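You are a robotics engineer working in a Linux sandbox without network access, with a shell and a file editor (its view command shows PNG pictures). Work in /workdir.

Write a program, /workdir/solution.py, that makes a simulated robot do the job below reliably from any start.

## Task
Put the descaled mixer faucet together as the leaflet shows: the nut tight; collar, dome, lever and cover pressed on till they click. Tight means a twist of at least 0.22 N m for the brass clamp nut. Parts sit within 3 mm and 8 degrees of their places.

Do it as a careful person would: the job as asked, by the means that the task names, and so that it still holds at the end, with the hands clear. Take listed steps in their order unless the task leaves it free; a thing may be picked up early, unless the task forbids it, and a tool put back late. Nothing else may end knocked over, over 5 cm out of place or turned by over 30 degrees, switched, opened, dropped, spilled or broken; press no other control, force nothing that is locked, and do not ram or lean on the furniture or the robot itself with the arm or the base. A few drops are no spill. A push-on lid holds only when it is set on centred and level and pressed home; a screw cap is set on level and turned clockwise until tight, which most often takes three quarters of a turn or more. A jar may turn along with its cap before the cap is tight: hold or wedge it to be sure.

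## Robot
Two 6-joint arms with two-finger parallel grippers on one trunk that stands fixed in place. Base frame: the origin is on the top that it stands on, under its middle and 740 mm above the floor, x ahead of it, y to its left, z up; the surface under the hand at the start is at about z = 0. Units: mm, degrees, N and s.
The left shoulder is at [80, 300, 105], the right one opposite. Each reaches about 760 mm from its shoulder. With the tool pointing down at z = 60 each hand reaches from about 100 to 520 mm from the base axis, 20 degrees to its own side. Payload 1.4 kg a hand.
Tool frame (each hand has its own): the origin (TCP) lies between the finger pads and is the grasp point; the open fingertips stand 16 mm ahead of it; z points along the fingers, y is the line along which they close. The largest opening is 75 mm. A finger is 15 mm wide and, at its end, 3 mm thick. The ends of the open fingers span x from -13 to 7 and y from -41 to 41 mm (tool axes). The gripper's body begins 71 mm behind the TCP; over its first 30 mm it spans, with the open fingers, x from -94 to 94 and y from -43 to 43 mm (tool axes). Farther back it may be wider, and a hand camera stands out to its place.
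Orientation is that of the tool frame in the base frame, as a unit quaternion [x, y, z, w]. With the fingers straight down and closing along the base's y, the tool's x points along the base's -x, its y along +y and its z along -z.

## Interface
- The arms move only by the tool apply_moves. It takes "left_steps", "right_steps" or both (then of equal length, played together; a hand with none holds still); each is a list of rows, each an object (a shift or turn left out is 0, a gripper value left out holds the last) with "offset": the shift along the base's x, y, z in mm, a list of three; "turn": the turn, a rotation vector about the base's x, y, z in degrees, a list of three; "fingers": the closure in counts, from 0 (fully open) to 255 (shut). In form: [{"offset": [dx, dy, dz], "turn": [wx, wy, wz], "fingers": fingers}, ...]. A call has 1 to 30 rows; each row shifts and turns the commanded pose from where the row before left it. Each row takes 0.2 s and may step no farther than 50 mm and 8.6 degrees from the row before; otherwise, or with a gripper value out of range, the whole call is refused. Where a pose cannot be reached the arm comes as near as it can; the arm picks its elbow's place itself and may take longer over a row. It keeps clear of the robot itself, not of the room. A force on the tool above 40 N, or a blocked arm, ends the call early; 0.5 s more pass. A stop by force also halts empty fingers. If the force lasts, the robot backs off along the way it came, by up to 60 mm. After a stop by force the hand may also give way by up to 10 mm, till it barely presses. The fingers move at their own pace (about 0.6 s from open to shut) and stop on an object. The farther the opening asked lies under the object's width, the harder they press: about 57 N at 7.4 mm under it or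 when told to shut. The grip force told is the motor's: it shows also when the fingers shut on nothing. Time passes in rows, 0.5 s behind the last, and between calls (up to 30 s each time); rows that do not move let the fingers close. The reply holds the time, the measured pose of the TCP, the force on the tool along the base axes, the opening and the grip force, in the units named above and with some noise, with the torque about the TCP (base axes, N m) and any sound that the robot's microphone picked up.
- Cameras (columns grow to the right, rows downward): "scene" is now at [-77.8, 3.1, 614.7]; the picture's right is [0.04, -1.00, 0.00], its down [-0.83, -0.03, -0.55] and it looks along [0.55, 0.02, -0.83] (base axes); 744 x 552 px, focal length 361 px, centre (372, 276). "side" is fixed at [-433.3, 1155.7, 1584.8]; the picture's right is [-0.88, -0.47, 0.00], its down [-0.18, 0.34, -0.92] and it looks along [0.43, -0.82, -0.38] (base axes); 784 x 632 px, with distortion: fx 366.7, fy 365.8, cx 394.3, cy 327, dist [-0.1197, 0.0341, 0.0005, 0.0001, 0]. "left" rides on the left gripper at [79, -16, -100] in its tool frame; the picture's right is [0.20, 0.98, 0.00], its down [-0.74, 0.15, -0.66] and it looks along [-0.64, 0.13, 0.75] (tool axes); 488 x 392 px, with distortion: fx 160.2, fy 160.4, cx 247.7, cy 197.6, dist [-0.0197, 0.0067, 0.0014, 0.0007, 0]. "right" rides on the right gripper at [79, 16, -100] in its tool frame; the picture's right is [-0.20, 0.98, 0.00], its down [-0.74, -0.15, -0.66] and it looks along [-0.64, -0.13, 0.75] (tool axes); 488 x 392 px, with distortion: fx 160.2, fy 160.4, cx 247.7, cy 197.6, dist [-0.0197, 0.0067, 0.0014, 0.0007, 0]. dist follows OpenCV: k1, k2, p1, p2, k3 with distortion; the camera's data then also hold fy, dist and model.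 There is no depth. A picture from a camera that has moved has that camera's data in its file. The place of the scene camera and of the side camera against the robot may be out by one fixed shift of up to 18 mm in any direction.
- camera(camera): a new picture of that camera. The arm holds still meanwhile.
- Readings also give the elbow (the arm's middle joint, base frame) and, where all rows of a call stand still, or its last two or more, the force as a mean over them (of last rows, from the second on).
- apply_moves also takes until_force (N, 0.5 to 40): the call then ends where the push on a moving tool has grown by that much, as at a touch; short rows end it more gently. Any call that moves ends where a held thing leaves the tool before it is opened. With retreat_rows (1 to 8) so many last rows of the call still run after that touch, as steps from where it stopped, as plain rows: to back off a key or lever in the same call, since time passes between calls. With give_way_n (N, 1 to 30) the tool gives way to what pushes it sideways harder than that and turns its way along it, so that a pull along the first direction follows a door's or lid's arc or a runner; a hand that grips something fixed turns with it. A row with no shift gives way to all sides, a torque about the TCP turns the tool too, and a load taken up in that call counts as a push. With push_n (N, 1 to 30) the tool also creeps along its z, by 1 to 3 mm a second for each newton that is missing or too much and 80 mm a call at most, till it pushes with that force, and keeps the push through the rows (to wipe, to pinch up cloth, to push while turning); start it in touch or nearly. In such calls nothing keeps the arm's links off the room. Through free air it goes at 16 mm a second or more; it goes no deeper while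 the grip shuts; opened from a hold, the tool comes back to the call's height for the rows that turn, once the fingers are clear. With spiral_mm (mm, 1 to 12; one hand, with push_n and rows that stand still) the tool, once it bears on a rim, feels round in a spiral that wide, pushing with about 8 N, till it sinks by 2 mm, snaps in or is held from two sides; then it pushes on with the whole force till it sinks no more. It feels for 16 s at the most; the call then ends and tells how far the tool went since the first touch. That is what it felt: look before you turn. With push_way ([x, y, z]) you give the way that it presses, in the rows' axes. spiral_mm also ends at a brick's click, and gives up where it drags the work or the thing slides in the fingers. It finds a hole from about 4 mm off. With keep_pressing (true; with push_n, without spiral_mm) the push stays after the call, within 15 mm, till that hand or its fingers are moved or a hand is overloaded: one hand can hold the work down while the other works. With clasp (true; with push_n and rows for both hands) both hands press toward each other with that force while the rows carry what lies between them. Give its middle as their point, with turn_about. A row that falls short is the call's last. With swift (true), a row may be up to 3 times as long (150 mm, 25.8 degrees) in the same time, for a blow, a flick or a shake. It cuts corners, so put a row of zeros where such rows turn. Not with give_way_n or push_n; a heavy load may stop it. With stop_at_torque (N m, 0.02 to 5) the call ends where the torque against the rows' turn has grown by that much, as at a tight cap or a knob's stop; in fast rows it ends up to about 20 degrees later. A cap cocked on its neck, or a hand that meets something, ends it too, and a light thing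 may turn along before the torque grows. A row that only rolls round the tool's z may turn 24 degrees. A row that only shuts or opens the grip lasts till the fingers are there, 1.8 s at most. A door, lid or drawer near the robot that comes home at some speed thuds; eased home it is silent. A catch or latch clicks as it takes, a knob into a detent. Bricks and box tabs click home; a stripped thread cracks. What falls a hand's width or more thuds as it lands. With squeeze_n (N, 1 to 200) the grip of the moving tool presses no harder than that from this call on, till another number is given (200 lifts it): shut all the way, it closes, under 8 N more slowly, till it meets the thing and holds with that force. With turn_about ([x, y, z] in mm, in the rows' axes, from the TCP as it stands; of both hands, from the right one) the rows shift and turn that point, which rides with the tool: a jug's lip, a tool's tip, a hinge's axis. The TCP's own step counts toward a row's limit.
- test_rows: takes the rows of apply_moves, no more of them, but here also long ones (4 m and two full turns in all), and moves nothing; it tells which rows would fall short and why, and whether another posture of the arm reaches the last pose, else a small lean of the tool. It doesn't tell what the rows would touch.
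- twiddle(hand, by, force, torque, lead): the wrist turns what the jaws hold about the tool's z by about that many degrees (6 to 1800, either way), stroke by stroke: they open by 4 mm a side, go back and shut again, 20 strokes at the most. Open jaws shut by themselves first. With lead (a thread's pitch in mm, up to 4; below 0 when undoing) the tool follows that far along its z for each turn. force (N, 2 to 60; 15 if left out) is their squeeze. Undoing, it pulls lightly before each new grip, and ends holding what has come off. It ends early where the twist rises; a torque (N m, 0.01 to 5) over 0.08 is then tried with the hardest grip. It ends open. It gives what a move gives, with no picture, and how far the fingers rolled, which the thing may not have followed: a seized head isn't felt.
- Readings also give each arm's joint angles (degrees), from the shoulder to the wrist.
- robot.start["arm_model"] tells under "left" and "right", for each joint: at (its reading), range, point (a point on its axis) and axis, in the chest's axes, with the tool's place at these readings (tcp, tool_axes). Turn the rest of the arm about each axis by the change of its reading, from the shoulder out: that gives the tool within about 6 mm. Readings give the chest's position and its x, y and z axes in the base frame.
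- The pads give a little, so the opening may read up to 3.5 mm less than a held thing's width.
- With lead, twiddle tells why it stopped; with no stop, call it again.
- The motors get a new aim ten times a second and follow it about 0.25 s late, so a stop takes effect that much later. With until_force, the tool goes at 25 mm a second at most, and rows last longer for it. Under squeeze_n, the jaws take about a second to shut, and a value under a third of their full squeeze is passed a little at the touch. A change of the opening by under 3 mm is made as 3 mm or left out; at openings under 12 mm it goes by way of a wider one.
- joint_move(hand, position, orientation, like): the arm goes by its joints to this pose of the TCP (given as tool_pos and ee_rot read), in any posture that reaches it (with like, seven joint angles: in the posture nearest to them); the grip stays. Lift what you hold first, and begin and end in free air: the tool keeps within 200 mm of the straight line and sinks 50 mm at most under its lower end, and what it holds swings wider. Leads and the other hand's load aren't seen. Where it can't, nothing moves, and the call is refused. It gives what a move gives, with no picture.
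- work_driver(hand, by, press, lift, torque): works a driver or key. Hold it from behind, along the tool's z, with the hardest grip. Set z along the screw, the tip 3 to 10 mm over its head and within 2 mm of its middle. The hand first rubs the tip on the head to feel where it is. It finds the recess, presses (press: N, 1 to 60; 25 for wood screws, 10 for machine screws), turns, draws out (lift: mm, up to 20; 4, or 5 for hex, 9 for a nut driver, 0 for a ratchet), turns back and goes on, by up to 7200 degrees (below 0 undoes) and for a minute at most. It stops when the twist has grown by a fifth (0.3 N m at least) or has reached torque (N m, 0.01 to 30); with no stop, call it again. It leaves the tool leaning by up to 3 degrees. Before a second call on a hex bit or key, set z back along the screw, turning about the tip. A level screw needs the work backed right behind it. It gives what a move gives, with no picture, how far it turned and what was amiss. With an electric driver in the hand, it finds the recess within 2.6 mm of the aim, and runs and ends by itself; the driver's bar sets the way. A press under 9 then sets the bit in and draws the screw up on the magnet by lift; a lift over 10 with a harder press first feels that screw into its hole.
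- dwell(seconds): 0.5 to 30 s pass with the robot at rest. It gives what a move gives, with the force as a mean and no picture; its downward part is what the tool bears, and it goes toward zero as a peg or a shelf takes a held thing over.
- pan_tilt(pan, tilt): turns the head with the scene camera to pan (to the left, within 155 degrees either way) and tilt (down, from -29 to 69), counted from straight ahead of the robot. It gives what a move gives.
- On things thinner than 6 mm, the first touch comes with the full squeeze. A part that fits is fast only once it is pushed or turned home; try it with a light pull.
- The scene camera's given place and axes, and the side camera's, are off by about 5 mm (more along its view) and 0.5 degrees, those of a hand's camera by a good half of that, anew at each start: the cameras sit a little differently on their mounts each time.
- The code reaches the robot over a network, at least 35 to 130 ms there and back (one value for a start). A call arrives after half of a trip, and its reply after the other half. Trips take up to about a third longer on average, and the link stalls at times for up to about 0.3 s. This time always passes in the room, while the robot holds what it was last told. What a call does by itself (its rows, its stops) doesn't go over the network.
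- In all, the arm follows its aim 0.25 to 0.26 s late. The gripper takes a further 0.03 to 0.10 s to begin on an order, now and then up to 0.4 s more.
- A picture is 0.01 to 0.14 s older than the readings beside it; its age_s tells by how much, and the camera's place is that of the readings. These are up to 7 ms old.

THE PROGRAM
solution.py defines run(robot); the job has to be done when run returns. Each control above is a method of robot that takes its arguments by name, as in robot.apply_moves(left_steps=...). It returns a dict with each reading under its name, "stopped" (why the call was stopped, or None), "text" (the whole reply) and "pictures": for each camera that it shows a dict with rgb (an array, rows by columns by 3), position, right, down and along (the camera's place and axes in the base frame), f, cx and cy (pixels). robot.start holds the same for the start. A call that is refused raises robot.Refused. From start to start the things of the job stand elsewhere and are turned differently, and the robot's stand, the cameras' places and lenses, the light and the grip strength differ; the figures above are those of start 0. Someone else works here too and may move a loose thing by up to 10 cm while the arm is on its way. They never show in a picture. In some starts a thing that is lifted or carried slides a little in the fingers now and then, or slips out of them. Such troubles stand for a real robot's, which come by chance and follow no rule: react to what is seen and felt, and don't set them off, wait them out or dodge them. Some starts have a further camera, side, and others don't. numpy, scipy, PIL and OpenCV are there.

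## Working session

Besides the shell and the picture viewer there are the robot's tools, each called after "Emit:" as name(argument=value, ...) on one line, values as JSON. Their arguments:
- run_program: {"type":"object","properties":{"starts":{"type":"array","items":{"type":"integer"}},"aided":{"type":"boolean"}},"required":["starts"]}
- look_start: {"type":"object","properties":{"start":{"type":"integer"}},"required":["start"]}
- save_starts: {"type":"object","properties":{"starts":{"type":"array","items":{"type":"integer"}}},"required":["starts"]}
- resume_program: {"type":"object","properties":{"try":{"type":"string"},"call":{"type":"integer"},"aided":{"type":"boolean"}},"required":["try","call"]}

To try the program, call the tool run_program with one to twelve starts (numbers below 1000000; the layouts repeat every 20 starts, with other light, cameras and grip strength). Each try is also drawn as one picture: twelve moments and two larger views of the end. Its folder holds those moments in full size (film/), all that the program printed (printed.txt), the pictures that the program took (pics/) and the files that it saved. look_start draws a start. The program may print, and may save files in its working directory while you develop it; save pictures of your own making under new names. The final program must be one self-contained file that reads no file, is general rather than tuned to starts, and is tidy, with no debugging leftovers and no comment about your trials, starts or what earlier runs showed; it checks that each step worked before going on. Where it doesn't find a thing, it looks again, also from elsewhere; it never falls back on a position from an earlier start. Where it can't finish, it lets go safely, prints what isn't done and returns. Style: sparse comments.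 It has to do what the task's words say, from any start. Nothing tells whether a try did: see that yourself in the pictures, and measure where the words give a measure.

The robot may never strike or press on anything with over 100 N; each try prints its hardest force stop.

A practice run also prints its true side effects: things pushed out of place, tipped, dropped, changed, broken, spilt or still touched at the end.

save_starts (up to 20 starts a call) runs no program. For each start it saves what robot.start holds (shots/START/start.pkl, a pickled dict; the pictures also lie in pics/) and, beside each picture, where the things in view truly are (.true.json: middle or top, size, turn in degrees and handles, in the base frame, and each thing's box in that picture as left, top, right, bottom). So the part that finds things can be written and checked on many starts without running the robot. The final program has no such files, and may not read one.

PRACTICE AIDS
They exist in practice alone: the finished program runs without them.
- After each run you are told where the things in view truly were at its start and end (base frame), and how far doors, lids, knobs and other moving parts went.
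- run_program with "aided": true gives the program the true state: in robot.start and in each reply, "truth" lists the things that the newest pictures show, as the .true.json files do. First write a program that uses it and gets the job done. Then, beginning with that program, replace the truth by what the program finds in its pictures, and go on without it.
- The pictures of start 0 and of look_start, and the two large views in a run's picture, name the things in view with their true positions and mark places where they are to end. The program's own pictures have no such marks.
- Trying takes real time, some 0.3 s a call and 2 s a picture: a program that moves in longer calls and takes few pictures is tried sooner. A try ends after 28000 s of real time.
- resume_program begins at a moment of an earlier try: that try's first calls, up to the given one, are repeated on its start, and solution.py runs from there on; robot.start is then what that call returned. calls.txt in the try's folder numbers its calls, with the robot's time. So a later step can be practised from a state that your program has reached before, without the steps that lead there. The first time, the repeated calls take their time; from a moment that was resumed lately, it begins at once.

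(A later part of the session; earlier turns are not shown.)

```bash
cd /workdir; cat src/d_seeing.py src/e_arm.py
```

```text
# ---------------------------------------------------------------- seeing

OPPONENT = np.array([[0.33, 0.33, 0.33], [0.7, 0, -0.7], [-0.6, 1.2, -0.6]])
# How far beside an outline its edges are sought in each round, in pixels.
FINE = (6, 4, 2.5, 2)
COARSE = (24, 12, 6, 3, 2)
# The share of an outline that meets edges by chance.
CHANCE = 0.25


class Thing:
    """A frame that hangs on a parent frame; six filter states tell how it may be off."""

    def __init__(self, world, name, shape=(), parent=None, T=np.eye(4), spread=(0, 0)):
        self.world, self.name, self.shape, self.parent, self.T = world, name, list(shape), parent, T
        self.states = world.enrol(self)
        self.present = True
        self.doubt(spread)

    def pose(self):
        return self.T if self.parent is None else self.parent.pose() @ self.T

    def own_twists(self):
        T = self.pose()
        turn = np.radians(T[:3, :3])
        return np.block([[T[:3, :3], np.cross(T[:3, 3], turn.T).T], [np.zeros((3, 3)), turn]])

    def twists(self):
        """How each state moves this frame: shift at the origin and turn, in the base axes."""
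        twists = np.zeros((6, len(self.world.cov))) if self.parent is None else self.parent.twists()
        twists[:, self.states] = self.own_twists()
        return twists

    def correct(self, step):
        self.T = self.T @ nudge(step)

    def doubt(self, spread):
        spread = np.repeat(spread, 6 // len(spread))
        self.world.cov[self.states, self.states] += np.diag(np.square(spread))

    def put(self, parent, pose, spread):
        self.parent, self.T, self.present = parent, pose if parent is None else inverse(parent.pose()) @ pose, True
        self.world.cov[self.states], self.world.cov[:, self.states] = 0, 0
        self.doubt(spread)

    def holds(self, points, margin):
        local = carry(inverse(self.pose()), points)
        return any(piece.solid and piece.holds(local, margin).any() for piece in self.shape)


def strength(fall, look):
    """How clearly a fall of colour across an edge suits the edge's look."""
    return np.where(look.any(-1), (fall * look).sum(-1), np.linalg.norm(fall @ OPPONENT.T, axis=-1))


def belief(g):
    g = np.maximum(g, 0) ** 2
    return g / (g + 0.08 ** 2)


class Shot:
    def __init__(self, picture, camera):
        self.camera, self.rgb, self.blurred, self.met = camera, picture["rgb"], {}, {}
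        self.f = np.array([picture["f"], picture.get("fy", picture["f"])])
        self.centre = np.array([picture["cx"], picture["cy"]]) - 0.5
        self.dist = np.array(picture.get("dist", [0] * 5), float)

    def project(self, points, camera):
        C = carry(inverse(camera), points)
        depth = np.maximum(C[..., 2], 1e-3)
        a, b = C[..., 0] / depth, C[..., 1] / depth
        k1, k2, p1, p2 = self.dist[:4]
        r2 = np.minimum(a * a + b * b, 6.0)
        radial = 1 + r2 * (k1 + k2 * r2)
        u = a * radial + 2 * p1 * a * b + p2 * (r2 + 2 * a * a)
        v = b * radial + 2 * p2 * a * b + p1 * (r2 + 2 * b * b)
        return np.stack([u, v], -1) * self.f + self.centre

    def shows(self, uv, margin=3):
        return ((uv > margin) & (uv < np.array(self.rgb.shape[1::-1]) - 1 - margin)).all(-1)

    def sample(self, uv, scale):
        if scale not in self.blurred:
            self.blurred[scale] = cv2.GaussianBlur(self.rgb.astype(np.float32), (0, 0), 0.6 * scale)
        where = np.clip(uv, -9, 9999).astype(np.float32)
        return cv2.remap(self.blurred[scale], where, None, cv2.INTER_LINEAR, borderMode=cv2.BORDER_REPLICATE)

    def trace(self, shape, T, camera, blockers, margin=3):
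        """The visible edges of a shape at T: points, pixels, outward normals in the picture, looks, pieces."""
        edges = edges_of(shape, carry(inverse(T), camera[:3, 3]))
        points = carry(T, edges[:, :3])
        keep = self.shows(self.project(points, camera), margin)
        for pieces, back in blockers:
            eye, local = carry(back, camera[:3, 3]), carry(back, points)
            for piece in pieces:
                if piece.solid and keep.any():
                    keep[keep] = ~piece.hides(eye, local[keep])
        edges, points = edges[keep], points[keep]
        uv = self.project(points, camera)
        along, outward = (self.project(points + 0.3 * edges[:, k:k + 3] @ T[:3, :3].T, camera) - uv for k in (3, 6))
        normal = unit(along)[:, ::-1] * [1, -1]
        return points, uv, normal * np.where((outward * normal).sum(1) < 0, -1, 1)[:, None], edges[:, 9:12], edges[:, 12]

    def steps(self, uv, normal, look, reach):
        """The three strongest colour steps along each normal: offsets and weights."""
        scale = max(1, reach / 6)
        s = np.arange(-reach / scale - 1.5, reach / scale + 1.6, 0.5)
        tangent = normal[:, ::-1] * [1, -1]
        line = uv[:, None] + scale * s[:, None] * normal[:, None]
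        colours = sum(self.sample(line + k * scale * tangent[:, None], scale) for k in (-1.2, 0, 1.2)) / 3
        g = strength((colours[:, :-3] - colours[:, 3:]) / (colours.mean((1, 2), keepdims=True) + 25), look[:, None])
        before, at, after = g[:, :-2], g[:, 1:-1], g[:, 2:]
        peak = np.where((at > before) & (at >= after) & (at > 0), at, 0)
        offset = scale * (s[2:-3] + 0.25 + 0.25 * (before - after) / np.minimum(before - 2 * at + after, -1e-6))
        best = np.argsort(-peak, axis=1)[:, :3]
        peak = np.take_along_axis(peak, best, 1)
        return np.where(peak > 0, np.take_along_axis(offset, best, 1), 0), belief(peak)

    def scan(self, shape, T, camera, shifts, scale):
        """The best score of a shape's outline over these shifts from T, and the pose that has it."""
        points, _, normal, look, _ = self.trace(shape, T, camera, [(shape, inverse(T))], -60)
        if len(points) < 12:
            return 0, T
        uv = self.project(points + shifts[:, None], camera)
        inner, outer = (self.sample(uv + k * scale * normal, scale) for k in (-0.8, 0.8))
        met = belief(0.7 * strength((inner - outer) / ((inner + outer).mean(-1, keepdims=True) / 2 + 25), look))
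        scores = ((met - CHANCE) * self.shows(uv)).sum(1)
        return scores.max(), frame(shifts[scores.argmax()]) @ T

    def search(self, shape, centre, span, pitch, yaws=(0,)):
        """Likely poses of a shape that stands within the span of the centre, the best first."""
        camera, tile, found = self.camera.pose(), 7 * pitch, []
        shifts, span = lattice(-tile, tile, -tile, tile, 0, 0, pitch), max(span - tile, 0)
        for place in lattice(-span, span, -span, span, 0, 0, 2 * tile) + centre:
            if self.shows(self.project(place, camera), -40):
                found += [self.scan(shape, upright(*place, yaw), camera, shifts, max(1, pitch / 3)) for yaw in yaws]
        return [pose for score, pose in sorted(found, key=lambda entry: -entry[0]) if score > 2]

    def best(self, shape, poses, shifts, count):
        camera = self.camera.pose()
        scans = [self.scan(shape, pose, camera, shifts, 1) for pose in poses]
        return [pose for _, pose in sorted(scans, key=lambda entry: -entry[0])[:count]]

    def reddest(self, shape, marks, poses):
        """The pose, if any, in which these marks on the shape lie on red."""
        camera, scores = self.camera.pose(), []
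        for pose in poses:
            eye = carry(inverse(pose), camera[:3, 3])
            hidden = np.any([piece.hides(eye, marks) for piece in shape if isinstance(piece, Tube)], 0)
            colours = self.sample(self.project(carry(pose, marks), camera)[None], 1)[0]
            scores.append(np.sum(np.maximum(colours @ RED / (colours.mean(1) + 25) - 0.3, 0) * ~hidden))
        return [poses[np.argmax(scores)]] if max(scores) > 0.2 else []


class World:
    SURPRISE = 40

    def __init__(self):
        self.things, self.cov = [], np.zeros((0, 0))

    def enrol(self, thing):
        self.things.append(thing)
        self.cov = np.pad(self.cov, (0, 6))
        return slice(len(self.cov) - 6, len(self.cov))

    def save(self):
        return self.cov.copy(), [(thing.parent, thing.T, thing.present) for thing in self.things]

    def restore(self, saved):
        self.cov = saved[0].copy()
        for thing, state in zip(self.things, saved[1]):
            thing.parent, thing.T, thing.present = state

    def blockers(self, shot):
        return [(t.shape, inverse(t.pose())) for t in self.things if t.present and t.shape and t is not shot.camera]

    def measure(self, shots, things, reach):
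        """Per thing in view: how the states move its edges, and where colour steps lie beside them."""
        for shot in shots:
            blockers, camera, sway = self.blockers(shot), shot.camera.pose(), shot.camera.twists()
            for thing in things:
                points, uv, normal, look, pieces = shot.trace(thing.shape, thing.pose(), camera, blockers)
                if len(points) >= 6:
                    pull = ((shot.project(points[:, None] + 0.1 * np.eye(3), camera) - uv[:, None]) * normal[:, None]).sum(2) / 0.1
                    rows = np.hstack([pull, np.cross(points, pull)]) @ (thing.twists() - sway)
                    # Blur swells or shrinks the whole outline, and each piece may differ a little from its model.
                    swell = (pieces[:, None] == np.unique(pieces)) * np.linalg.norm(pull, axis=1, keepdims=True)
                    yield (rows, *shot.steps(uv, normal, look, reach), 0.25 * np.c_[np.ones(len(uv)), swell])

    def apply(self, step):
        for thing in self.things:
            if step[thing.states].any():
                thing.correct(step[thing.states])

    def fit(self, shots, things, reaches, start=0):
        """Updates the filter, beginning the start's step away from what it expects.

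        Gives the share of the outlines that was met, their number of points, and how unlikely the change was.
        """
        n = len(self.cov)
        moved = np.zeros(n) + start
        self.apply(moved)
        for reach in reaches:
            found = list(self.measure(shots, things, reach))
            if not found:
                return 0, 0, 0
            rows, offsets, weights, swells = zip(*found)
            offsets, weights, swells = np.vstack(offsets), np.vstack(weights), block_diag(*swells)
            rows, prior = np.hstack([np.vstack(rows), swells]), block_diag(self.cov, np.eye(swells.shape[1]))
            used, past, step = rows.any(0), np.pad(moved, (0, swells.shape[1])), np.zeros(len(prior))
            H, P = rows[:, used], prior[np.ix_(used, used)]
            for width in np.geomspace(0.7 * reach, max(0.45, 0.2 * reach), 6):
                share = weights * np.exp(-0.5 * ((offsets - (rows @ step)[:, None]) / width) ** 2)
                share /= (share.sum(1, keepdims=True) + 0.15) * max(width, 1.0) ** 2
                information = H.T @ (H * share.sum(1, keepdims=True))
                gain = np.linalg.inv(np.eye(len(P)) + information @ P)
                pull = gain @ (H.T @ (share * offsets).sum(1) + information @ past[used])
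                step = prior[:, used] @ pull - past
            moved += step[:n]
            self.apply(step[:n])
        cov = (prior - prior[:, used] @ gain @ information @ prior[used])[:n, :n]
        self.cov = (cov + cov.T) / 2
        met = (weights * np.exp(-0.5 * ((offsets - (rows @ step)[:, None]) / 0.7) ** 2)).max(1)
        return met.sum() / max(len(met), 24), len(met), pull @ P @ pull

    def match(self, shots, things, floor, guesses=(), reaches=FINE, mover=None, anew=None, sure=0, allowed=lambda: True):
        """Fits from where the things are expected and from each guess at the mover's pose; keeps the best fit.

        With anew, its doubt, the mover may also have been moved there, if the share sure is met.
        Gives the share met, 0 if under the floor.
        """
        before, mover = self.save(), mover or things[0]
        best, trials = (0, 0, before), [(guess, reaches, anew) for guess in guesses if anew]
        if mover.present:
            trials += [(mover.pose(), reaches if reaches != COARSE else FINE, None)] + [(guess, reaches, None) for guess in guesses if apart(guess, mover.pose())[0] < 60]
        for guess, rounds, doubt in trials:
            if doubt:
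                mover.put(mover.parent, guess, doubt)
            start, shift = np.zeros(len(self.cov)), inverse(mover.pose()) @ guess
            start[mover.states] = np.r_[shift[:3, 3], rotvec(shift[:3, :3])]
            met, points, surprise = self.fit(shots, things, rounds, start)
            evidence = points * (met - CHANCE - (self.SURPRISE if doubt else surprise) / 400)
            if met >= (sure if doubt else floor) and surprise < self.SURPRISE and evidence > best[0] and allowed():
                best = (evidence, met, self.save())
            self.restore(before)
        self.restore(best[2])
        return best[1]

# ---------------------------------------------------------------- moving

JOINTS = [0, 1, 3, 4, 5, 6]
WRIST = 3
STIFFNESS = np.radians([80, 80, 80, 10, 10, 10])


class Linkage(Thing):
    """An arm's six joints; its states are the errors of their readings."""

    def __init__(self, world, model, chest):
        self.rest, self.range = np.array(model["at"])[JOINTS], np.array(model["range"])[JOINTS]
        self.points, self.axes = np.array(model["point"])[JOINTS] + chest, unit(np.array(model["axis"])[JOINTS])
        self.end = frame(np.array(model["tcp"]) + chest, Rotation.from_matrix(np.array(model["tool_axes"]).T).as_matrix())
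        self.q = self.rest
        root = Thing(world, "root", spread=(2, 2, 0.7, 0.1, 0.1, 0.1))
        super().__init__(world, "joints", parent=root, T=np.zeros(6), spread=(1.5, 0.9, 0.7, 2.8, 2.5, 2))

    def forward(self, q):
        """The tool's pose, and the tool's shift and turn for a degree of each joint."""
        T, axes, points = np.eye(4), [], []
        for axis, point, angle in zip(self.axes, self.points, q - self.rest):
            axes.append(T[:3, :3] @ axis)
            points.append(carry(T, point))
            turn = rot(axis * angle)
            T = T @ frame(point - turn @ point, turn)
        T = T @ self.end
        return T, np.vstack([np.radians(np.cross(axes, T[:3, 3] - np.array(points))).T, np.array(axes).T])

    def solve(self, T, q):
        for _ in range(30):
            at, jacobian = self.forward(q)
            miss = np.r_[T[:3, 3] - at[:3, 3], rotvec(T[:3, :3] @ at[:3, :3].T)]
            if abs(miss).max() < 0.005:
                return q
            step = np.linalg.solve(jacobian.T @ jacobian + 1e-4 * np.eye(6), jacobian.T @ miss)
            q = q + step / max(1.0, abs(step).max() / 20)
        return None

    def margin(self, q):
        return -np.inf if q is None else np.minimum(q - self.range[:, 0], self.range[:, 1] - q).min()

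    def pose(self):
        return self.parent.pose() @ self.forward(self.q + self.T)[0]

    def own_twists(self):
        T, jacobian = self.forward(self.q + self.T)
        turn = np.radians(jacobian[3:])
        return np.vstack([jacobian[:3] + np.cross(T[:3, 3], turn.T).T, turn])

    def correct(self, step):
        self.T = self.T + step


def viewpoint(picture):
    axes = np.array([picture["right"], picture["down"], picture["along"]]).T
    return frame(picture["position"], Rotation.from_matrix(axes).as_matrix())


class Arm:
    WOBBLE = np.array([0.7, 0.7, 0.7, 0.22, 0.22, 0.22])

    def __init__(self, robot, world, side):
        self.robot, self.world, self.side, self.sign = robot, world, side, 1 if side == "left" else -1
        self.links = Linkage(world, robot.start["arm_model"][side], np.array(robot.start["chest position"]))
        self.tool = Thing(world, "tool", parent=self.links, spread=self.WOBBLE)
        self.palm = Thing(world, "palm", parent=self.tool, T=frame(PAD))
        self.home = leaning([290, 320 * self.sign, 210], 0, 20)
        self.read(robot.start)
        self.mount = inverse(self.links.pose()) @ viewpoint(robot.start["pictures"][side])
        self.camera = Thing(world, "camera", [Hull(box(-16, 16, -16, 16, -28, 2))], self.tool, self.mount, (2.6, 0.3))
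        self.command, self.way, self.seen_from, self.heard = self.links.q, np.zeros(6), self.links.pose(), 0
        # Per joint: the bias and the half width of its dead band.
        self.play = np.c_[np.zeros(6), [0.5, 1.3, 1.15, 1.2, 0.75, 0.7]]
        self.play_cov = np.tile(np.diag([0.3, 0.05]), (6, 1, 1))

    def find_fingertips(self, shots):
        """Tells the camera's place on its mount from the open fingers, which alone are dark in all these pictures."""
        shot = Shot(dict(self.robot.start["pictures"][self.side], rgb=np.max([shot.rgb for shot in shots], 0)), self.camera)
        whole, ys = self.tool.shape, self.opening / 2 * np.array([1, -1])
        self.tool.shape = [finger(FINGERTIP, y, look=DARK, spacing=1.2, floor=-3) for y in ys]
        self.world.match([shot], [self.tool], 0.6, [self.pose()], (9, 5, 3, 2))
        self.tool.shape = whole

    def read(self, reply):
        self.reply = reply
        told = {name: np.array(reply[f"{self.side}_{name}"])
                for name in ("tool_pos", "joint angles", "opening", "ft_force", "moment")}
        q = told["joint angles"][JOINTS]
        T, jacobian = self.links.forward(q)
        self.links.q = q + np.linalg.pinv(jacobian[:3]) @ (told["tool_pos"] - T[:3, 3])
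        self.opening, self.force, self.moment = float(told["opening"]), told["ft_force"], told["moment"]
        ys = max(self.opening, 0.1) / 2 * np.array([1, -1])
        self.tool.shape = [finger(FINGER, y, swell=1.5) for y in ys] + [Hull(box(-85, 10, -50, 50, -160, -68))]

    def shoot(self):
        """A picture. What the joints' errors don't explain fades as the arm moves on."""
        picture = self.robot.camera(camera=self.side)["pictures"][self.side]
        q = self.links.solve(viewpoint(picture) @ inverse(self.mount), self.links.q)
        self.links.q = self.links.q if q is None else q
        distance, angle = apart(self.links.pose(), self.seen_from)
        kept, states = 0.97 * np.exp(-distance / 150 - angle / 40), self.tool.states
        self.tool.T = nudge(kept * np.r_[self.tool.T[:3, 3], rotvec(self.tool.T[:3, :3])])
        self.world.cov[states] *= kept
        self.world.cov[:, states] *= kept
        self.tool.doubt(self.WOBBLE * np.sqrt(1 - kept ** 2))
        self.seen_from = self.links.pose()
        return Shot(picture, self.camera)

    def joints_for(self, pose):
        """The readings at which the tool truly has this pose, or None."""
        near = self.links.rest + [self.radial(pose[:3, 3]), 0, 0, -20, 0, 0]
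        q = self.links.solve(inverse(self.links.parent.pose()) @ pose @ inverse(self.tool.T), near)
        return None if q is None else q - self.links.T

    def eased(self, pose):
        """The pose, leaned outward about the pads as far as keeps the wrist off its stop."""
        pads, axis = carry(pose, PAD), rot([0, 0, self.radial(pose[:3, 3])]) @ [0, -1, 0]
        for _ in range(8):
            q = self.joints_for(pose)
            lack = 12 if q is None else q[WRIST] + 3 - self.links.range[WRIST, 1]
            if lack < 0.3:
                break
            pose = frame(pads, rot(lack / 2.5 * axis)) @ frame(-pads) @ pose
        return pose

    def pose(self):
        return self.tool.pose()

    def radial(self, p):
        return bearing(np.asarray(p)[:2] - self.links.points[0, :2])

    def room(self, *poses):
        """The least distance of a joint from its stop, over these poses."""
        return min(self.links.margin(self.joints_for(pose)) for pose in poses)

    def bulk(self, opening):
        """Points in the tool frame that fill the fingers, and the rest of the hand."""
        sections = np.array(FINGER)[::-1]
        fingers = []
        for z in np.linspace(15.5, -71, 9):
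            x0, x1, depth = (np.interp(z, sections[:, 0], sections[:, k]) for k in (1, 2, 3))
            fingers += [lattice(x0, x1, s * opening / 2, s * (opening / 2 + depth), z, z) for s in (1, -1)]
        camera = carry(self.camera.T, lattice(-15, 15, -15, 15, -28, 2))
        stalk = np.linspace(self.camera.T[:3, 3], [-15, 0, -140], 9)
        return np.vstack(fingers), np.vstack([lattice(-88, 10, -46, 46, -101, -70), lattice(-76, -14, -31, 31, -200, -101), camera, stalk])

    def rows(self, commands):
        rows, before = [], self.links.forward(self.command)[0]
        for q in commands:
            T = self.links.forward(q)[0]
            rows.append((T[:3, 3] - before[:3, 3], rotvec(T[:3, :3] @ before[:3, :3].T)))
            before = T
        return rows

    def would_reach(self, poses):
        path = [self.joints_for(self.eased(pose)) for pose in poses]
        if any(q is None for q in path):
            return False
        rows = [{"offset": list(shift), "turn": list(turn)} for shift, turn in self.rows(path)]
        return "every row is in reach" in self.robot.test_rows(**{self.side + "_steps": rows})["text"]

    def send(self, rows, **options):
        """Plays the rows. Gives whether they ran to their end."""
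        for first in range(0, len(rows), 30):
            self.read(self.robot.apply_moves(**{self.side + "_steps": rows[first:first + 30]}, **options))
            self.heard += len(re.findall(r"heard:.*(snap|click)", self.reply["text"]))
            if self.reply["stopped"] or "out of reach" in self.reply["text"]:
                return False
        return True

    def command_joints(self, commands, rest=3, **options):
        rows = []
        for shift, turn in self.rows(commands):
            n = int(max(np.linalg.norm(shift) / 49, np.linalg.norm(turn) / 8.5)) + 1
            rows += [{"offset": list(shift / n), "turn": list(turn / n)}] * n
        finished = self.send(rows + [{}] * rest, **options)
        self.command = np.array(commands[-1])
        if not finished:
            self.rebase()
        if "left the tool" in str(self.reply["stopped"]):
            raise Setback(f"the {self.side} hand lost what it held")
        return finished

    def rebase(self):
        """After a stop, the robot goes on from where the arm stands."""
        self.command, self.way = self.links.q, np.zeros(6)
        self.play[:, 0] = 0
        self.play_cov[:, 0, 0] += 1

    def follow(self, path, free=True, **options):
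        """Takes the joints along the path, leading each by its dead band. Free moves teach the bands."""
        at, command, commands = self.links.q.copy(), self.command, []
        moved, travel = np.zeros(6, bool), abs(path[-1] - self.links.q).max()
        for q in path:
            moving = abs(q - at) > 0.06
            self.way, at = np.where(moving, np.sign(q - at), self.way), np.where(moving, q, at)
            command = np.where(moving, q + self.play[:, 0] + self.way * self.play[:, 1], command)
            commands.append(np.clip(command, *(self.links.range + [0.3, -0.3]).T))
            moved |= moving
        finished = self.command_joints(commands, **options)
        if free and self.reply["stopped"]:
            raise Setback(f"the {self.side} hand met something")
        if free and finished:
            self.learn(at, moved & (command == commands[-1]), travel)
        return finished

    def learn(self, aim, moved, travel):
        self.play_cov[:, 0, 0] += 0.003 + min(0.2, (travel / 60) ** 2)
        self.play_cov[:, 1, 1] += 0.001 + min(0.05, (travel / 150) ** 2)
        if abs(aim - self.links.q).max() > 6:
            self.rebase()
            return
        for j in np.flatnonzero(moved):
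            h, cov, miss = np.array([1, self.way[j]]), self.play_cov[j], aim[j] - self.links.q[j]
            cov[0, 0] += max(0, abs(miss) - 0.8) ** 2
            gain = cov @ h / (h @ cov @ h + 0.03)
            self.play[j] = np.clip(self.play[j] + gain * miss, [-5, 0.2], [5, 2.5])
            cov -= np.outer(gain, h @ cov)

    def line(self, poses, step):
        """Joint readings along straight lines through the poses."""
        path, start = [], self.pose()
        for end in poses:
            distance, angle = apart(start, end)
            for k in np.linspace(0, 1, int(max(distance / step, angle / min(6, step / 2))) + 2)[1:]:
                path.append(self.joints_for(self.eased(blend(start, end, k))))
                if path[-1] is None:
                    raise Setback(f"the {self.side} hand can't get there")
            start = end
        return path

    def move(self, *poses, step=28, **options):
        return self.follow(self.line(poses, step), **options)

    def settle(self, pose, within=0.6, step=8):
        for _ in range(4):
            self.move(pose, step=step)
            if np.linalg.norm((carry(self.pose(), PAD) - carry(pose, PAD)) * [1, 1, 0.5]) < within:
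                break

    def push(self, point, force, torque=0.0):
        """Presses straight down at the point, and twists, by winding up the joints' springs."""
        T, jacobian = self.links.forward(self.links.q + self.links.T)
        down = -force * UP
        moment = np.cross(point - self.pose()[:3, 3], down) / 1000 + torque * UP
        wind = (np.degrees(jacobian[:3].T @ down) / 1000 + jacobian[3:].T @ moment) / STIFFNESS
        self.way = np.clip(wind / 0.5, -1, 1)
        goal = np.clip(self.links.q + self.play[:, 0] + wind + self.way * self.play[:, 1], *(self.links.range + [0.3, -0.3]).T)
        return self.command_joints(np.linspace(self.command, goal, 4)[1:], rest=2)

    def grip(self, opening, squeeze=200):
        self.send([{"fingers": float(np.clip(255 * (1 - opening / 75), 0, 255))}], squeeze_n=squeeze)
```

```bash
cd /workdir; cat src/f_scene.py dev/z_dev.py dev/main1.py dev/main5.py dev/lg.sh; tail -30 runs/027_start211/log.txt | cut -c1-220
```

```text
# ---------------------------------------------------------------- the scene

class Part(Thing):
    """Its parent is nothing while it lies about, then a palm, then the faucet's body."""

    def __init__(self, world, kind):
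        super().__init__(world, kind.name, kind.shape(GREY))
        self.kind, self.astray, self.fast, self.done = kind, False, False, False
        self.gape = kind.width + 14 if kind.aside else min(75, kind.width + 28)
        eyes = np.array([(300.0, 200, 150), (-300, 200, -150), (0, -300, 20)])
        corners = [piece.corners[::3] for piece in self.shape if isinstance(piece, Hull)]
        self.cloud = np.vstack([edges_of(self.shape, eye)[::4, :3] for eye in eyes] + corners)

    def fills(self, opening):
        return -min(5, self.kind.width / 2) < opening - self.kind.width < 2.5

    def grasp(self, arm, heading, lean):
        at, kind = self.pose(), self.kind
        hold = kind.hold if abs(at[2, 3] - kind.lies) < 3 else max(kind.hold, 7.5)
        return at @ leaning([0, 0, hold], heading - bearing(at[:3, 0]), lean) @ frame([0, arm.sign * kind.aside, 0] - PAD)

    def drooping(self, pose):
        """The pose in which it lies when it is off its prop."""
        edge = np.array([self.kind.width / 2, 0, 0])
        return pose @ frame(edge, rot([0, 13, 0])) @ frame(-edge)


class Scene:
    """Where everything is: finds things, and moves the hands freely among them."""

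    def __init__(self, robot):
        self.robot, self.world = robot, World()
        self.arms = [Arm(robot, self.world, side) for side in ("right", "left")]
        self.body = Thing(self.world, "faucet body", body_shape())
        self.trays = {name: Thing(self.world, name + " tray", tray_shape(look))
                      for name, look in (("yellow", YELLOW), ("orange", ORANGE))}
        self.parts = [Part(self.world, kind) for kind in STEPS]
        self.props = {part: Thing(self.world, "prop", [Hull(box(*part.kind.prop), swell=-4)])
                      for part in self.parts if part.kind.prop}
        self.anchors = [self.body, *self.trays.values()]
        self.ground = [*self.trays.values(), *self.props.values()]
        for thing in [self.body] + self.ground + self.parts:
            thing.T, thing.present = upright(yaw=180), False

    def other(self, arm):
        return self.arms[arm is self.arms[0]]

    def held(self, arm):
        return [part for part in self.parts if part.parent is arm.palm]

    def faucet(self):
        return [self.body] + [part for part in self.parts if part.parent is self.body]

    # Moving among things

    def clear(self, arm, pose, opening, margin, ignore=(), absent=()):
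        """Whether the hand, with what it holds, is free at this pose. The fingers may touch what is ignored."""
        away = [thing for each in (arm, *absent) for thing in (each.tool, each.camera)]
        fingers, hand = (carry(pose, points) for points in arm.bulk(opening))
        held = self.held(arm)
        near = np.vstack([fingers] + [carry(pose @ arm.palm.T @ part.T, part.cloud) for part in held])
        for thing in self.world.things:
            if thing.present and thing.shape and thing not in away + held:
                if thing.holds(hand, max(margin, 7)) or thing not in ignore and thing.holds(near, margin):
                    return False
        return hand[:, 2].min() > 12 + margin / 2

    def passable(self, arm, start, way):
        ends, least = (start, way[-1]), min(1.5, arm.links.margin(arm.links.q) - 1)
        for a, b in zip([start] + way, way):
            for k in np.linspace(0, 1, int(max(np.divide(apart(a, b), (25, 12)))) + 2)[1:]:
                pose = arm.eased(blend(a, b, k))
                free = min(apart(pose, end)[0] for end in ends)
                if arm.room(pose) < least or free > 12 and not self.clear(arm, pose, arm.opening, min(18, 0.3 * free - 2)):
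                    return False
        return True

    def travel(self, arm, goal):
        """Moves to the goal by the lowest free way. An idle hand that bars all ways steps aside."""
        start, other = arm.pose(), self.other(arm)
        ways = [[goal]]
        for height in np.arange(max(start[2, 3], goal[2, 3]), 310, 25):
            for shares in ((0, 1), (0.3, 1), (0, 0.7), (0.3, 0.7), (0.5,)):
                vias = [blend(start, goal, k) for k in shares]
                ways.append([raised(via, height - via[2, 3]) for via in vias] + [goal])
        for way in ways:
            if self.passable(arm, start, way) and arm.would_reach(way):
                return arm.move(*way)
        if self.held(other) or min(apart(other.pose(), other.home)[0], apart(goal, arm.home)[0]) < 30:
            raise Setback(f"the {arm.side} hand finds no free way")
        self.withdraw(other)
        return self.travel(arm, goal)

    def withdraw(self, arm):
        if apart(arm.pose(), arm.home)[0] > 25:
            self.travel(arm, arm.home)

    # Finding things

    def look(self, arm, anchors):
        """A picture, in which the anchors fix the camera's pose."""
        shot, match = arm.shoot(), self.world.match
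        for thing in anchors:
            if thing.present:
                shot.met[thing] = (match([shot], [thing], 0.6) or self.locate_anchor(shot, thing, thing.pose()[:2, 3], 120)
                                   or match([shot], [thing], 0.5, [thing.pose()], COARSE))
        mounted = [part for part in self.parts if part.done]
        if shot.met.get(self.body) and mounted:
            match([shot], mounted, 0.35, reaches=FINE[1:])
        return shot

    def locate(self, shot, thing, centre, span):
        """Searches one picture for the thing. Gives the share of its outline that was met, or 0."""
        return (self.locate_part if isinstance(thing, Part) else self.locate_anchor)(shot, thing, centre, span)

    def locate_anchor(self, shot, thing, centre, span):
        poses = shot.search(thing.shape, [*centre, 0], span, 12, bearing(thing.pose()[:3, 0]) + np.arange(-90, 90, 10))
        poses = [pose for pose in poses if shot.shows(shot.project(pose[:3, 3], shot.camera.pose()), 50)][:3]
        if not poses:
            return 0
        return self.world.match([shot], [thing], 0.5, poses, COARSE, anew=(30, 30, 0.1, 0.03, 0.03, 10), sure=0.5)

    def locate_part(self, shot, part, centre, span):
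        def vacant(pose):
            others = [other.pose() for other in self.parts if other.present and other is not part]
            return np.hypot(*(pose - self.body.pose())[:2, 3]) > 35 and all(apart(pose, other)[0] > 28 for other in others)

        kind, yaw, guesses = part.kind, bearing(part.pose()[:3, 0]), []
        hub = [piece for piece in part.shape if isinstance(piece, Tube) or isinstance(piece, Rim) and piece.r > 5]
        for level in (kind.lies, SLAB) if part.astray else (kind.lies,):
            for pose in [pose for pose in shot.search(hub, [*centre, level], span, 3, [yaw]) if vacant(pose)][:3]:
                turns = [pose @ upright(yaw=turn) for turn in range(0, 360, 4)]
                if kind.fix == "key":
                    poses = shot.reddest(part.shape, RIB, turns)
                else:
                    poses = shot.best(part.shape, turns, lattice(-2, 2, -2, 2, 0, 0, 2), 1) if kind.prop else [pose]
                guesses += [rest for pose in poses for rest in self.rests(part, pose, shot.camera.pose()[:3, 3])]
        return self.world.match([shot], [part], 0.12 + kind.shows / 2, guesses, anew=(8, 8, 0.3, 0.2, 0.2, 8),
                                sure=kind.shows, allowed=lambda: vacant(part.pose()))

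    def floor(self, point):
        for thing, half, height in [(self.body, (70, 100), SLAB)] + [(tray, (135, 120), TRAY) for tray in self.trays.values()]:
            if thing.present and (abs(carry(inverse(thing.pose()), point)[:2]) < half).all():
                return height
        return 0

    def rests(self, part, pose, eye):
        """The ways in which a part can lie that is seen like this from the eye."""
        if not part.astray:
            return [pose]
        floor, ray = self.floor(pose[:3, 3]), (pose[:3, 3] - eye) / (pose[2, 3] - eye[2])
        poses = [frame((z - pose[2, 3]) * ray) @ pose for z in ({floor, part.kind.lies} if floor == TRAY else {floor})]
        return poses + [part.drooping(pose) for pose in poses if part.kind.prop]

    def go_and_see(self, arm, point, swings=(0, 30, -30, 60, -60)):
        """Brings the hand's camera over the point. Gives whether it could."""
        for swing in swings:
            for lean in (6, 16, 26, 36):
                heading = arm.radial(point) + swing
                pose = leaning(carry(upright(*point, 0, heading), [25 - 4.8 * lean, 0, 195]), heading, lean)
                if arm.room(pose) > 3 and self.clear(arm, pose, 75, 12) and arm.would_reach([pose]):
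                    self.travel(arm, pose)
                    return True
        return False

    def find(self, things, centre, span, rounds=3):
        """Looks around the centre, from ever other places, until all the things are seen."""
        for swings in ((0, 30, -30, 60, -60), (45, 70), (-45, -70))[:rounds]:
            for offset in ((0, 0), (0, -0.55), (0, 0.55), (0.45, 0), (-0.45, 0)):
                point = centre + span * np.array(offset)
                arm = self.arms[int(point[1] > 0)]
                if self.go_and_see(arm, point, swings):
                    shot = self.look(arm, [anchor for anchor in self.anchors if anchor not in things])
                    for thing in things:
                        shot.met[thing] = self.locate(shot, thing, centre, span)
                    note("find", None, [shot], joints=arm.links.T)
                    things = [thing for thing in things if not shot.met[thing]]
                    if not things:
                        return
        raise Setback(f"the {things[0].name} is nowhere to be seen")

    def survey(self):
        ahead, shots = np.array([330.0, 0.0]), {}
        for arm in self.arms:
            arm.move(leaning(arm.pose()[:3, 3] + [-20, 0, 70], heading_of(arm.pose()), 16))
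            shots[arm] = [Shot(self.robot.start["pictures"][arm.side], arm.camera), arm.shoot()]
        self.find([self.body], ahead, 300)
        for arm in self.arms:
            self.go_and_see(arm, self.body.pose()[:2, 3] + [0, 70 * arm.sign])
            shots[arm].append(self.look(arm, [self.body]))
            arm.find_fingertips(shots[arm])
            note("tie", None, shots[arm][-1:], joints=arm.links.T, mount=arm.camera.T[:3, 3] - arm.mount[:3, 3])
        for (name, tray), arm in zip(self.trays.items(), self.arms):
            self.find([tray], ahead + [0, 290 * arm.sign], 350)
            parts = [part for part in self.parts if part.kind.tray == name]
            for part in parts:
                part.T = upright(*tray.pose()[:2, 3], yaw=180)
            with suppress(Setback):
                self.find(parts, tray.pose()[:2, 3], 170, 1)
        for part, prop in self.props.items():
            if part.present:
                prop.put(self.trays[part.kind.tray], part.pose(), (0, 0))


# ================= development only
import pickle, time, traceback, os
np.set_printoptions(precision=1, suppress=True, linewidth=220)
DEV = dict(n=0, job=None, log=None, truth={}, calls=[], t0=time.time())
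def truth_pose(t):
    n=t['name']; T=upright(t['centre'][0],t['centre'][1],t['foot_top_z'][0],t['yaw']-90)
    return T@upright({'swivel spout':-70.5,'mixer lever':-33,'blue mixer cartridge':-1.5}.get(n,0))
class Recorder:
    def __init__(s, robot): s._r=robot; s.start=robot.start; s.Refused=robot.Refused; s.note(robot.start)
    def note(s, r):
        if r.get('truth'):
            for n in {t['name'] for t in r['truth']}:
                new=[t for t in r['truth'] if t['name']==n]; old=DEV['truth'].get(n,[])
                if 'ring' in n and len(new)==1 and old: old=sorted(old,key=lambda t:np.linalg.norm(np.subtract(t['centre'],new[0]['centre'])))[-1:]; new+=[t for t in old if t['centre']!=new[0]['centre']]
                DEV['truth'][n]=new
    def __getattr__(s, name):
        def call(**kw):
            r=getattr(s._r,name)(**kw); s.note(r)
            DEV['calls'].append((name,kw,{k:(v if k!='pictures' else {c:dict(p,rgb=cv2.imencode('.png',p['rgb'])[1]) for c,p in v.items() if name=='camera'}) for k,v in r.items()}))
            if name not in('test_rows','camera'):
                extra=[l for l in r['text'].split('\n') if l.strip() and 'joints allow' not in l and not l.startswith(('left_','right_','chest','head pan','time'))]
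                if r.get('stopped') or extra: say('   ',name,'stopped:',r.get('stopped'),'|',' '.join(extra)[:260])
            return r
        return call
def say(*a): print(*a,file=DEV['log'],flush=True)
def overlay(shot,things,sc=2):
    w=shot.camera.world; B=w.blockers(shot); im=(255*(shot.rgb/255.)**.8).astype(np.uint8); C=shot.camera.pose()
    im=cv2.resize(im,None,fx=sc,fy=sc,interpolation=cv2.INTER_CUBIC)
    for t in things:
        for u in np.round((shot.trace(t.shape,t.pose(),C,B)[1]+.5)*sc-.5).astype(int): im[u[1],u[0]]=(255,0,255) if t.parent is None else (0,255,255)
    return im[::-1,::-1]
def true_of(thing):
    ts=[t for n,l in DEV['truth'].items() if thing.name in n for t in l]
    return min(ts,key=lambda t:np.linalg.norm(truth_pose(t)[:3,3]-thing.pose()[:3,3])) if ts else None
def short(n): return {'white glide ring':'WR','black seal ring':'BR','faucet body':'body'}.get(n,n[:4])
def note(tag,part=None,shots=None,**kw):
    job=DEV['job']; s=f"[{DEV.get('base',0)+len(DEV['calls'])}] {tag}"
    if part is not None:
        near=job.body.present and np.hypot(*job.standing(part)[:2,3])<40
        T=job.standing(part) if near else part.pose(); s+=f" {short(part.name)} {'on' if near else 'at'} {T[:3,3]} t{tilt(T):.1f} y{bearing(T[:3,0]):.1f}"
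        if part.parent is not None and part.parent.name=='palm' and shots:
            x=inverse(frame(PAD))@part.parent.T; s+=f" palm {x[:3,3].round().astype(int)}{rotvec(x[:3,:3]).round().astype(int)}"
        t=true_of(part)
        if t and shots:
            P=truth_pose(t)
            if near and 'faucet body' in DEV['truth']: P=inverse(truth_pose(DEV['truth']['faucet body'][0]))@P
            s+=f" TRUE {P[:3,3].round().astype(int)} t{t['tilt']} y{bearing(P[:3,0]):.0f}"
    if shots:
        for x in shots:
            s+=' |'
            for t,v in getattr(x,'met',{}).items():
                if v or t is part or t is job.body: s+=f" {short(t.name)}{v:.2f}".replace('0.','.')
                if part is None and v and true_of(t):
                    P=truth_pose(true_of(t)); d=np.r_[t.pose()[:3,3]-P[:3,3],wrap(bearing(t.pose()[:3,0])-bearing(P[:3,0]))].round().astype(int)
                    s+='('+','.join(map(str,d[:3 if hasattr(t,'kind') and t.kind.turn is None else 4]))+')'
        DEV['n']+=1; s+=f" #{DEV['n']}"
        cv2.imwrite(f"v{DEV['n']:03d}.jpg",np.hstack([overlay(x,[t for t in job.world.things if t.present and t.shape and t.name not in('tool','camera','prop')]) for x in shots])[:,:,::-1],[1,92])
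    say(s,*[f"{k}={np.round(v,2 if abs(np.asarray(v)).max()<1 else 1) if not isinstance(v,str) else v}" for k,v in kw.items()])
def checkpoint(job,name):
    w=job.world; ix={id(t):k for k,t in enumerate(w.things)}
    plain=lambda o:{k:v for k,v in vars(o).items() if isinstance(v,(np.ndarray,float,int,bool,str)) and k not in('cloud','gape')}
    st=dict(cov=w.cov,things=[(None if t.parent is None else ix[id(t.parent)],plain(t)) for t in w.things],arms=[plain(a) for a in job.arms],job=(job.arms.index(job.worker),job.heading,job.lean,job.taken),start=DEV['start'],truth=DEV['truth'])
    pickle.dump(st,open(f"ck_{name}.pkl",'wb')); say('CHECKPOINT',name,'call',DEV.get('base',0)+len(DEV['calls']),'cpu',round(time.process_time()))
def resume(robot,path):
    st=pickle.load(open('/workdir/runs/'+path,'rb')); DEV['start']=robot.start=st['start']; DEV['truth']=st['truth']; job=DEV['job']=Job(robot); w=job.world; w.cov=st['cov']
    for t,(p,d) in zip(w.things,st['things']): vars(t).update(d); t.parent=None if p is None else w.things[p]
    r=robot.dwell(seconds=0.5); k,job.heading,job.lean,job.taken=st['job']; job.worker=job.arms[k]
    for a,d in zip(job.arms,st['arms']): vars(a).update(d); a.read(r)
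    for p in job.parts:
        if p.parent is not None: p.shape=p.kind.shape()
    return job
def run(robot):
    DEV['log']=open('log.txt','w'); rec=Recorder(robot)
    try:
        DEV['start']=dict(robot.start); RES=globals().get('RESUME')
        if RES: DEV['base']=RES[1]
        job=DEV['job']=resume(rec,RES[0]) if RES else Job(rec); main(job)
    except Exception:
        say(traceback.format_exc()); print(traceback.format_exc()[-150:])
    say('wall',round(time.time()-DEV['t0']),'cpu',round(time.process_time()))
    pickle.dump((DEV['start'],DEV['calls']),open('calls.pkl','wb'))
def main(job): job.work()
def truth(name): return [t for n,l in DEV['truth'].items() if name in n for t in l]
def spout_test(job,start):
    p=job.parts[2]; arm=job.arms[1]; job.worker=arm; base=p.kind
    for hold,off in ((19,0),(11,0),(11,30),(19,30),(27,0))[start%2:][:4]:
        p.kind=replace(base,hold=hold); yaw=bearing(-p.pose()[:3,0]); g=p.grasp(arm,yaw-off,26)
        if not job.graspable(arm,p,g): say('TEST spout ungraspable',hold,off); continue
        job.take(arm,p,g); at=arm.pose(); arm.move(raised(at,22),step=4); res=[]
        for sq in (200,40,30,22,15):
            arm.grip(0,sq); arm.send([{}]*4); arm.shoot(); t=truth('spout')[0]; res.append((sq,round(arm.reply['left_grasp_force']),t['tilt']))
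            if t['tilt']>5: break
        say('TEST spout',hold,off,res); job.set_down(arm,p,at); p.astray=False
    p.kind=base
def ring_test(job,p,start):
    p.kind=kind=replace(p.kind,squeeze=(8,25)[start//2%2]); job.pick(p); job.travel(job.worker,job.target(p,kind.hover)); arm=job.worker
    for entry in ('over','plain','over','plain'):
        p.kind=replace(kind,entry=entry); job.align(p); job.engage(p,(0,0)); r=job.sinks(p)
        say('TEST ring',kind.squeeze,entry,r is not None,rotvec(arm.palm.T[:3,:3]).round())
        if r is not None and entry=='plain' and DEV.get('once'): break
        DEV['once']=DEV.get('once') or entry=='plain'
        arm.move(raised(arm.pose(),kind.meets+12-job.standing(p)[2,3]),step=4,free=False)
    else: p.kind=kind; job.start(p)
    job.lower(p,kind.seat+8); job.release(p); job.secure(p); p.done=True
HOOKS={'A':[(7,5,1.5),(0,5,1.5),(0,5,-.5)],'B':[(7,0,-.7),(1,0,-.7)],'C':[(7,-6,-1),(3.5,-6,-1)],'D':[(7,7,1.5),(.5,7,1.5),(.5,7,-4)],'E':[(7,10,1.5),(-1,10,1.5),(-1,10,-4),(-8,3,-4.5)],'F':[(7,3,0),(0,3,0),(0,3,-2)]}
def main(job):
    start=int(os.getcwd().split('start')[-1]); job.survey(); checkpoint(job,'s')
    with suppress(Setback): spout_test(job,start)
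    job.withdraw(job.arms[1])
    try: ring_test(job,job.parts[0],start)
    except Setback as s: say('TEST ring setback',s); job.recover(job.parts[0],s); job.install(job.parts[0])
    for k,i in enumerate((1,3)):
        p=job.parts[i]; p.kind=replace(p.kind,seat=80.3+5*k); v='ABCDEF'[(start+3*k)%6]; ENTRIES['hook']=HOOKS[v]; job.mount(p); res=[]
        for swing in (0,25,-25,None):
            ok=job.seated(p); t=true_of(p); t=max([t for t in truth('black') if np.hypot(*(np.array(t['centre'][:2])-job.body.pose()[:2,3]))<45] or [t],key=lambda t:t['centre'][2]); res.append((bool(ok),t['centre'][2],t['tilt']))
            if t['centre'][2]<92 or swing is None: break
            job.tamp(p,job.heading+swing)
        say('TEST seal',v,res); p.done=True
        if t['centre'][2]>92: break
#!/bin/bash
# lg.sh RUN [from-pattern] [lines] [width]
cd /workdir/runs; grep -v '^  File\|^    [a-z~]*[ (=.].*[)]$\|^ *[~^]*$\|^Traceback\|job=DEV' $1/log.txt | sed -n "/${2:-.}/,\$p" | head -${3:-40} | sed 's/\[ */[/g; s/  */ /g; s/ \]/]/g; s/ opening=/ o/; s/apply_moves stopped: None | //; s/hand out of reach, approached as far as the arm can/OOR/; s/(the readings.*//; s/; the commanded.*//; s/palm /p/; s/TRUE /T/; s/ | body/ b/g' | cut -c1-${4:-210}
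    apply_moves stopped: None | stops so far: 1, the hardest at 40 N
[305] released BR on [-0.   0.  80.3] t0.0 y18.6 TRUE [ -1  -1 143] t21 y31 | body.58 | body.74 #41 met=0 heard=0
    apply_moves stopped: None | stops so far: 1, the hardest at 40 N
    apply_moves stopped: None | stops so far: 1, the hardest at 40 N
    apply_moves stopped: None | stops so far: 1, the hardest at 40 N
    apply_moves stopped: None | stops so far: 1, the hardest at 40 N
    apply_moves stopped: None | stops so far: 1, the hardest at 40 N
    apply_moves stopped: None | stops so far: 1, the hardest at 40 N
    apply_moves stopped: None | stops so far: 1, the hardest at 40 N
    apply_moves stopped: stopped in row 2 (right hand): the held thing left the tool; the commanded pose is now the measured one | stops so far: 1, the hardest at 40 N stopped in row 2 (right hand): the held thing left t
Traceback (most recent call last):
  File "solution.py", line 1636, in run
    job=DEV['job']=resume(rec,RES[0]) if RES else Job(rec); main(job)
                                                            ~~~~^^^^^
  File "solution.py", line 1675, in main
    job.tamp(p,job.heading+swing)
    ~~~~~~~~^^^^^^^^^^^^^^^^^^^^^
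  File "solution.py", line 1386, in tamp
    arm.move(self.centred(TIP, kind.seat + kind.top, heading), step=3, free=False)
    ~~~~~~~~^^^^^^^^^^^^^^^^^^^^^^^^^^^^^^^^^^^^^^^^^^^^^^^^^^^^^^^^^^^^^^^^^^^^^^
  File "solution.py", line 843, in move
    return self.follow(self.line(poses, step), **options)
           ~~~~~~~~~~~^^^^^^^^^^^^^^^^^^^^^^^^^^^^^^^^^^^
  File "solution.py", line 810, in follow
    finished = self.command_joints(commands, **options)
  File "solution.py", line 791, in command_joints
    raise Setback(f"the {self.side} hand lost what it held")
<run_path>.Setback: the right hand lost what it held

wall 820 cpu 55
```

```bash
cd /workdir; grep -v "stops so far: 1, the hardest at 40 N$" runs/027_start211/log.txt | sed 's/\[ */[/g; s/  */ /g; s/ \]/]/g' | cut -c1-260 | tail -42 | head -28
```

```text
[210] align WR on [0.2 0.7 170.2] t0.5 y45.7 palm [1 0 0][0 0 0] TRUE [0 1 170] t1 y51 | body.75 | body.80 #30 met=0.66 opening=52.5
[216] align WR on [-0.9 0.6 168.5] t0.2 y45.8 palm [1 0 0][0 0 0] TRUE [-1 0 168] t1 y51 | body.76 | body.81 #31 met=0.64 opening=52.5
[227] depth WR on [0.2 -0.1 153.6] t0.0 y45.8 palm [1 0 0][0 0 0] TRUE [0 0 153] t1 y51 | body.71 #32 met=0.77 opening=52.5
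TEST ring 25 plain True [-0. 0. 0.]
[233] released WR on [-0.1 -0.3 75.4] t0.1 y45.9 TRUE [0 0 75] t0 y51 | body.71 | body.79 #33 met=0.78 heard=0
[234] plan BR at [334.6 -263.8 12.] t0.0 y-180.0 arm=right heading=7.5 lean=26.0 post=43.1 room=32.1
[237] approach BR at [333.4 -263.9 11.9] t0.0 y-180.0 TRUE [353 -255 12] t0 y-173 | yell.68 #34 met=0.91
[240] approach BR at [333.3 -263.9 11.9] t0.0 y-180.0 TRUE [353 -255 12] t0 y-173 | yell.62 #35 met=0.88
[246] gripped BR at [333.3 -263.9 11.9] t0.0 y-180.0 opening=5.1
[248] lifted BR at [336.6 -265.4 72.2] t4.0 y180.0 palm [0 0 1][-4 -1 2] TRUE [355 -257 69] t4 y-166 | #36 met=0.9 opening=5.1
CHECKPOINT 1a call 250 cpu 44
[252] align BR on [-2.3 5.8 172.9] t1.0 y18.1 palm [1 0 1][-4 0 2] TRUE [-2 6 172] t1 y31 | body.70 | body.80 #37 met=0.82 opening=5.1
[259] align BR on [0.3 0.8 168.] t0.3 y18.3 palm [1 0 1][-4 0 2] TRUE [0 1 167] t0 y31 | body.69 | body.77 #38 met=0.78 opening=5.1
[270] released BR on [0. -0. 80.3] t0.0 y18.6 TRUE [-1 -1 144] t18 y30 | body.61 | body.70 #39 met=0 heard=0
 apply_moves stopped: stopped in row 29 (right hand): the force on the tool passed its limit at 40 N (the readings are from after the stop); the commanded pose is now the measured one | stops so far: 1, the hardest at 40 N stopped in row 29 (right hand): the f
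[280] tamped tip=[-30.5 -13.3 129.6]
[281] pressed n=5 z=142.5 force=7.8 limit=48.0
[287] released BR on [-0. -0. 80.3] t0.0 y18.6 TRUE [-1 -1 144] t20 y30 | body.60 | body.71 #40 met=0 heard=0
[298] tamped tip=[-3.7 -3.7 150.2]
[299] pressed n=5 z=174.2 force=12.9 limit=40.6
[305] released BR on [-0. 0. 80.3] t0.0 y18.6 TRUE [-1 -1 143] t21 y31 | body.58 | body.74 #41 met=0 heard=0
 apply_moves stopped: stopped in row 2 (right hand): the held thing left the tool; the commanded pose is now the measured one | stops so far: 1, the hardest at 40 N stopped in row 2 (right hand): the held thing left the tool; the commanded pose is now the meas
Traceback (most recent call last):
 File "solution.py", line 1636, in run
 job=DEV['job']=resume(rec,RES[0]) if RES else Job(rec); main(job)
 ~~~~^^^^^
 File "solution.py", line 1675, in main
 job.tamp(p,job.heading+swing)
```

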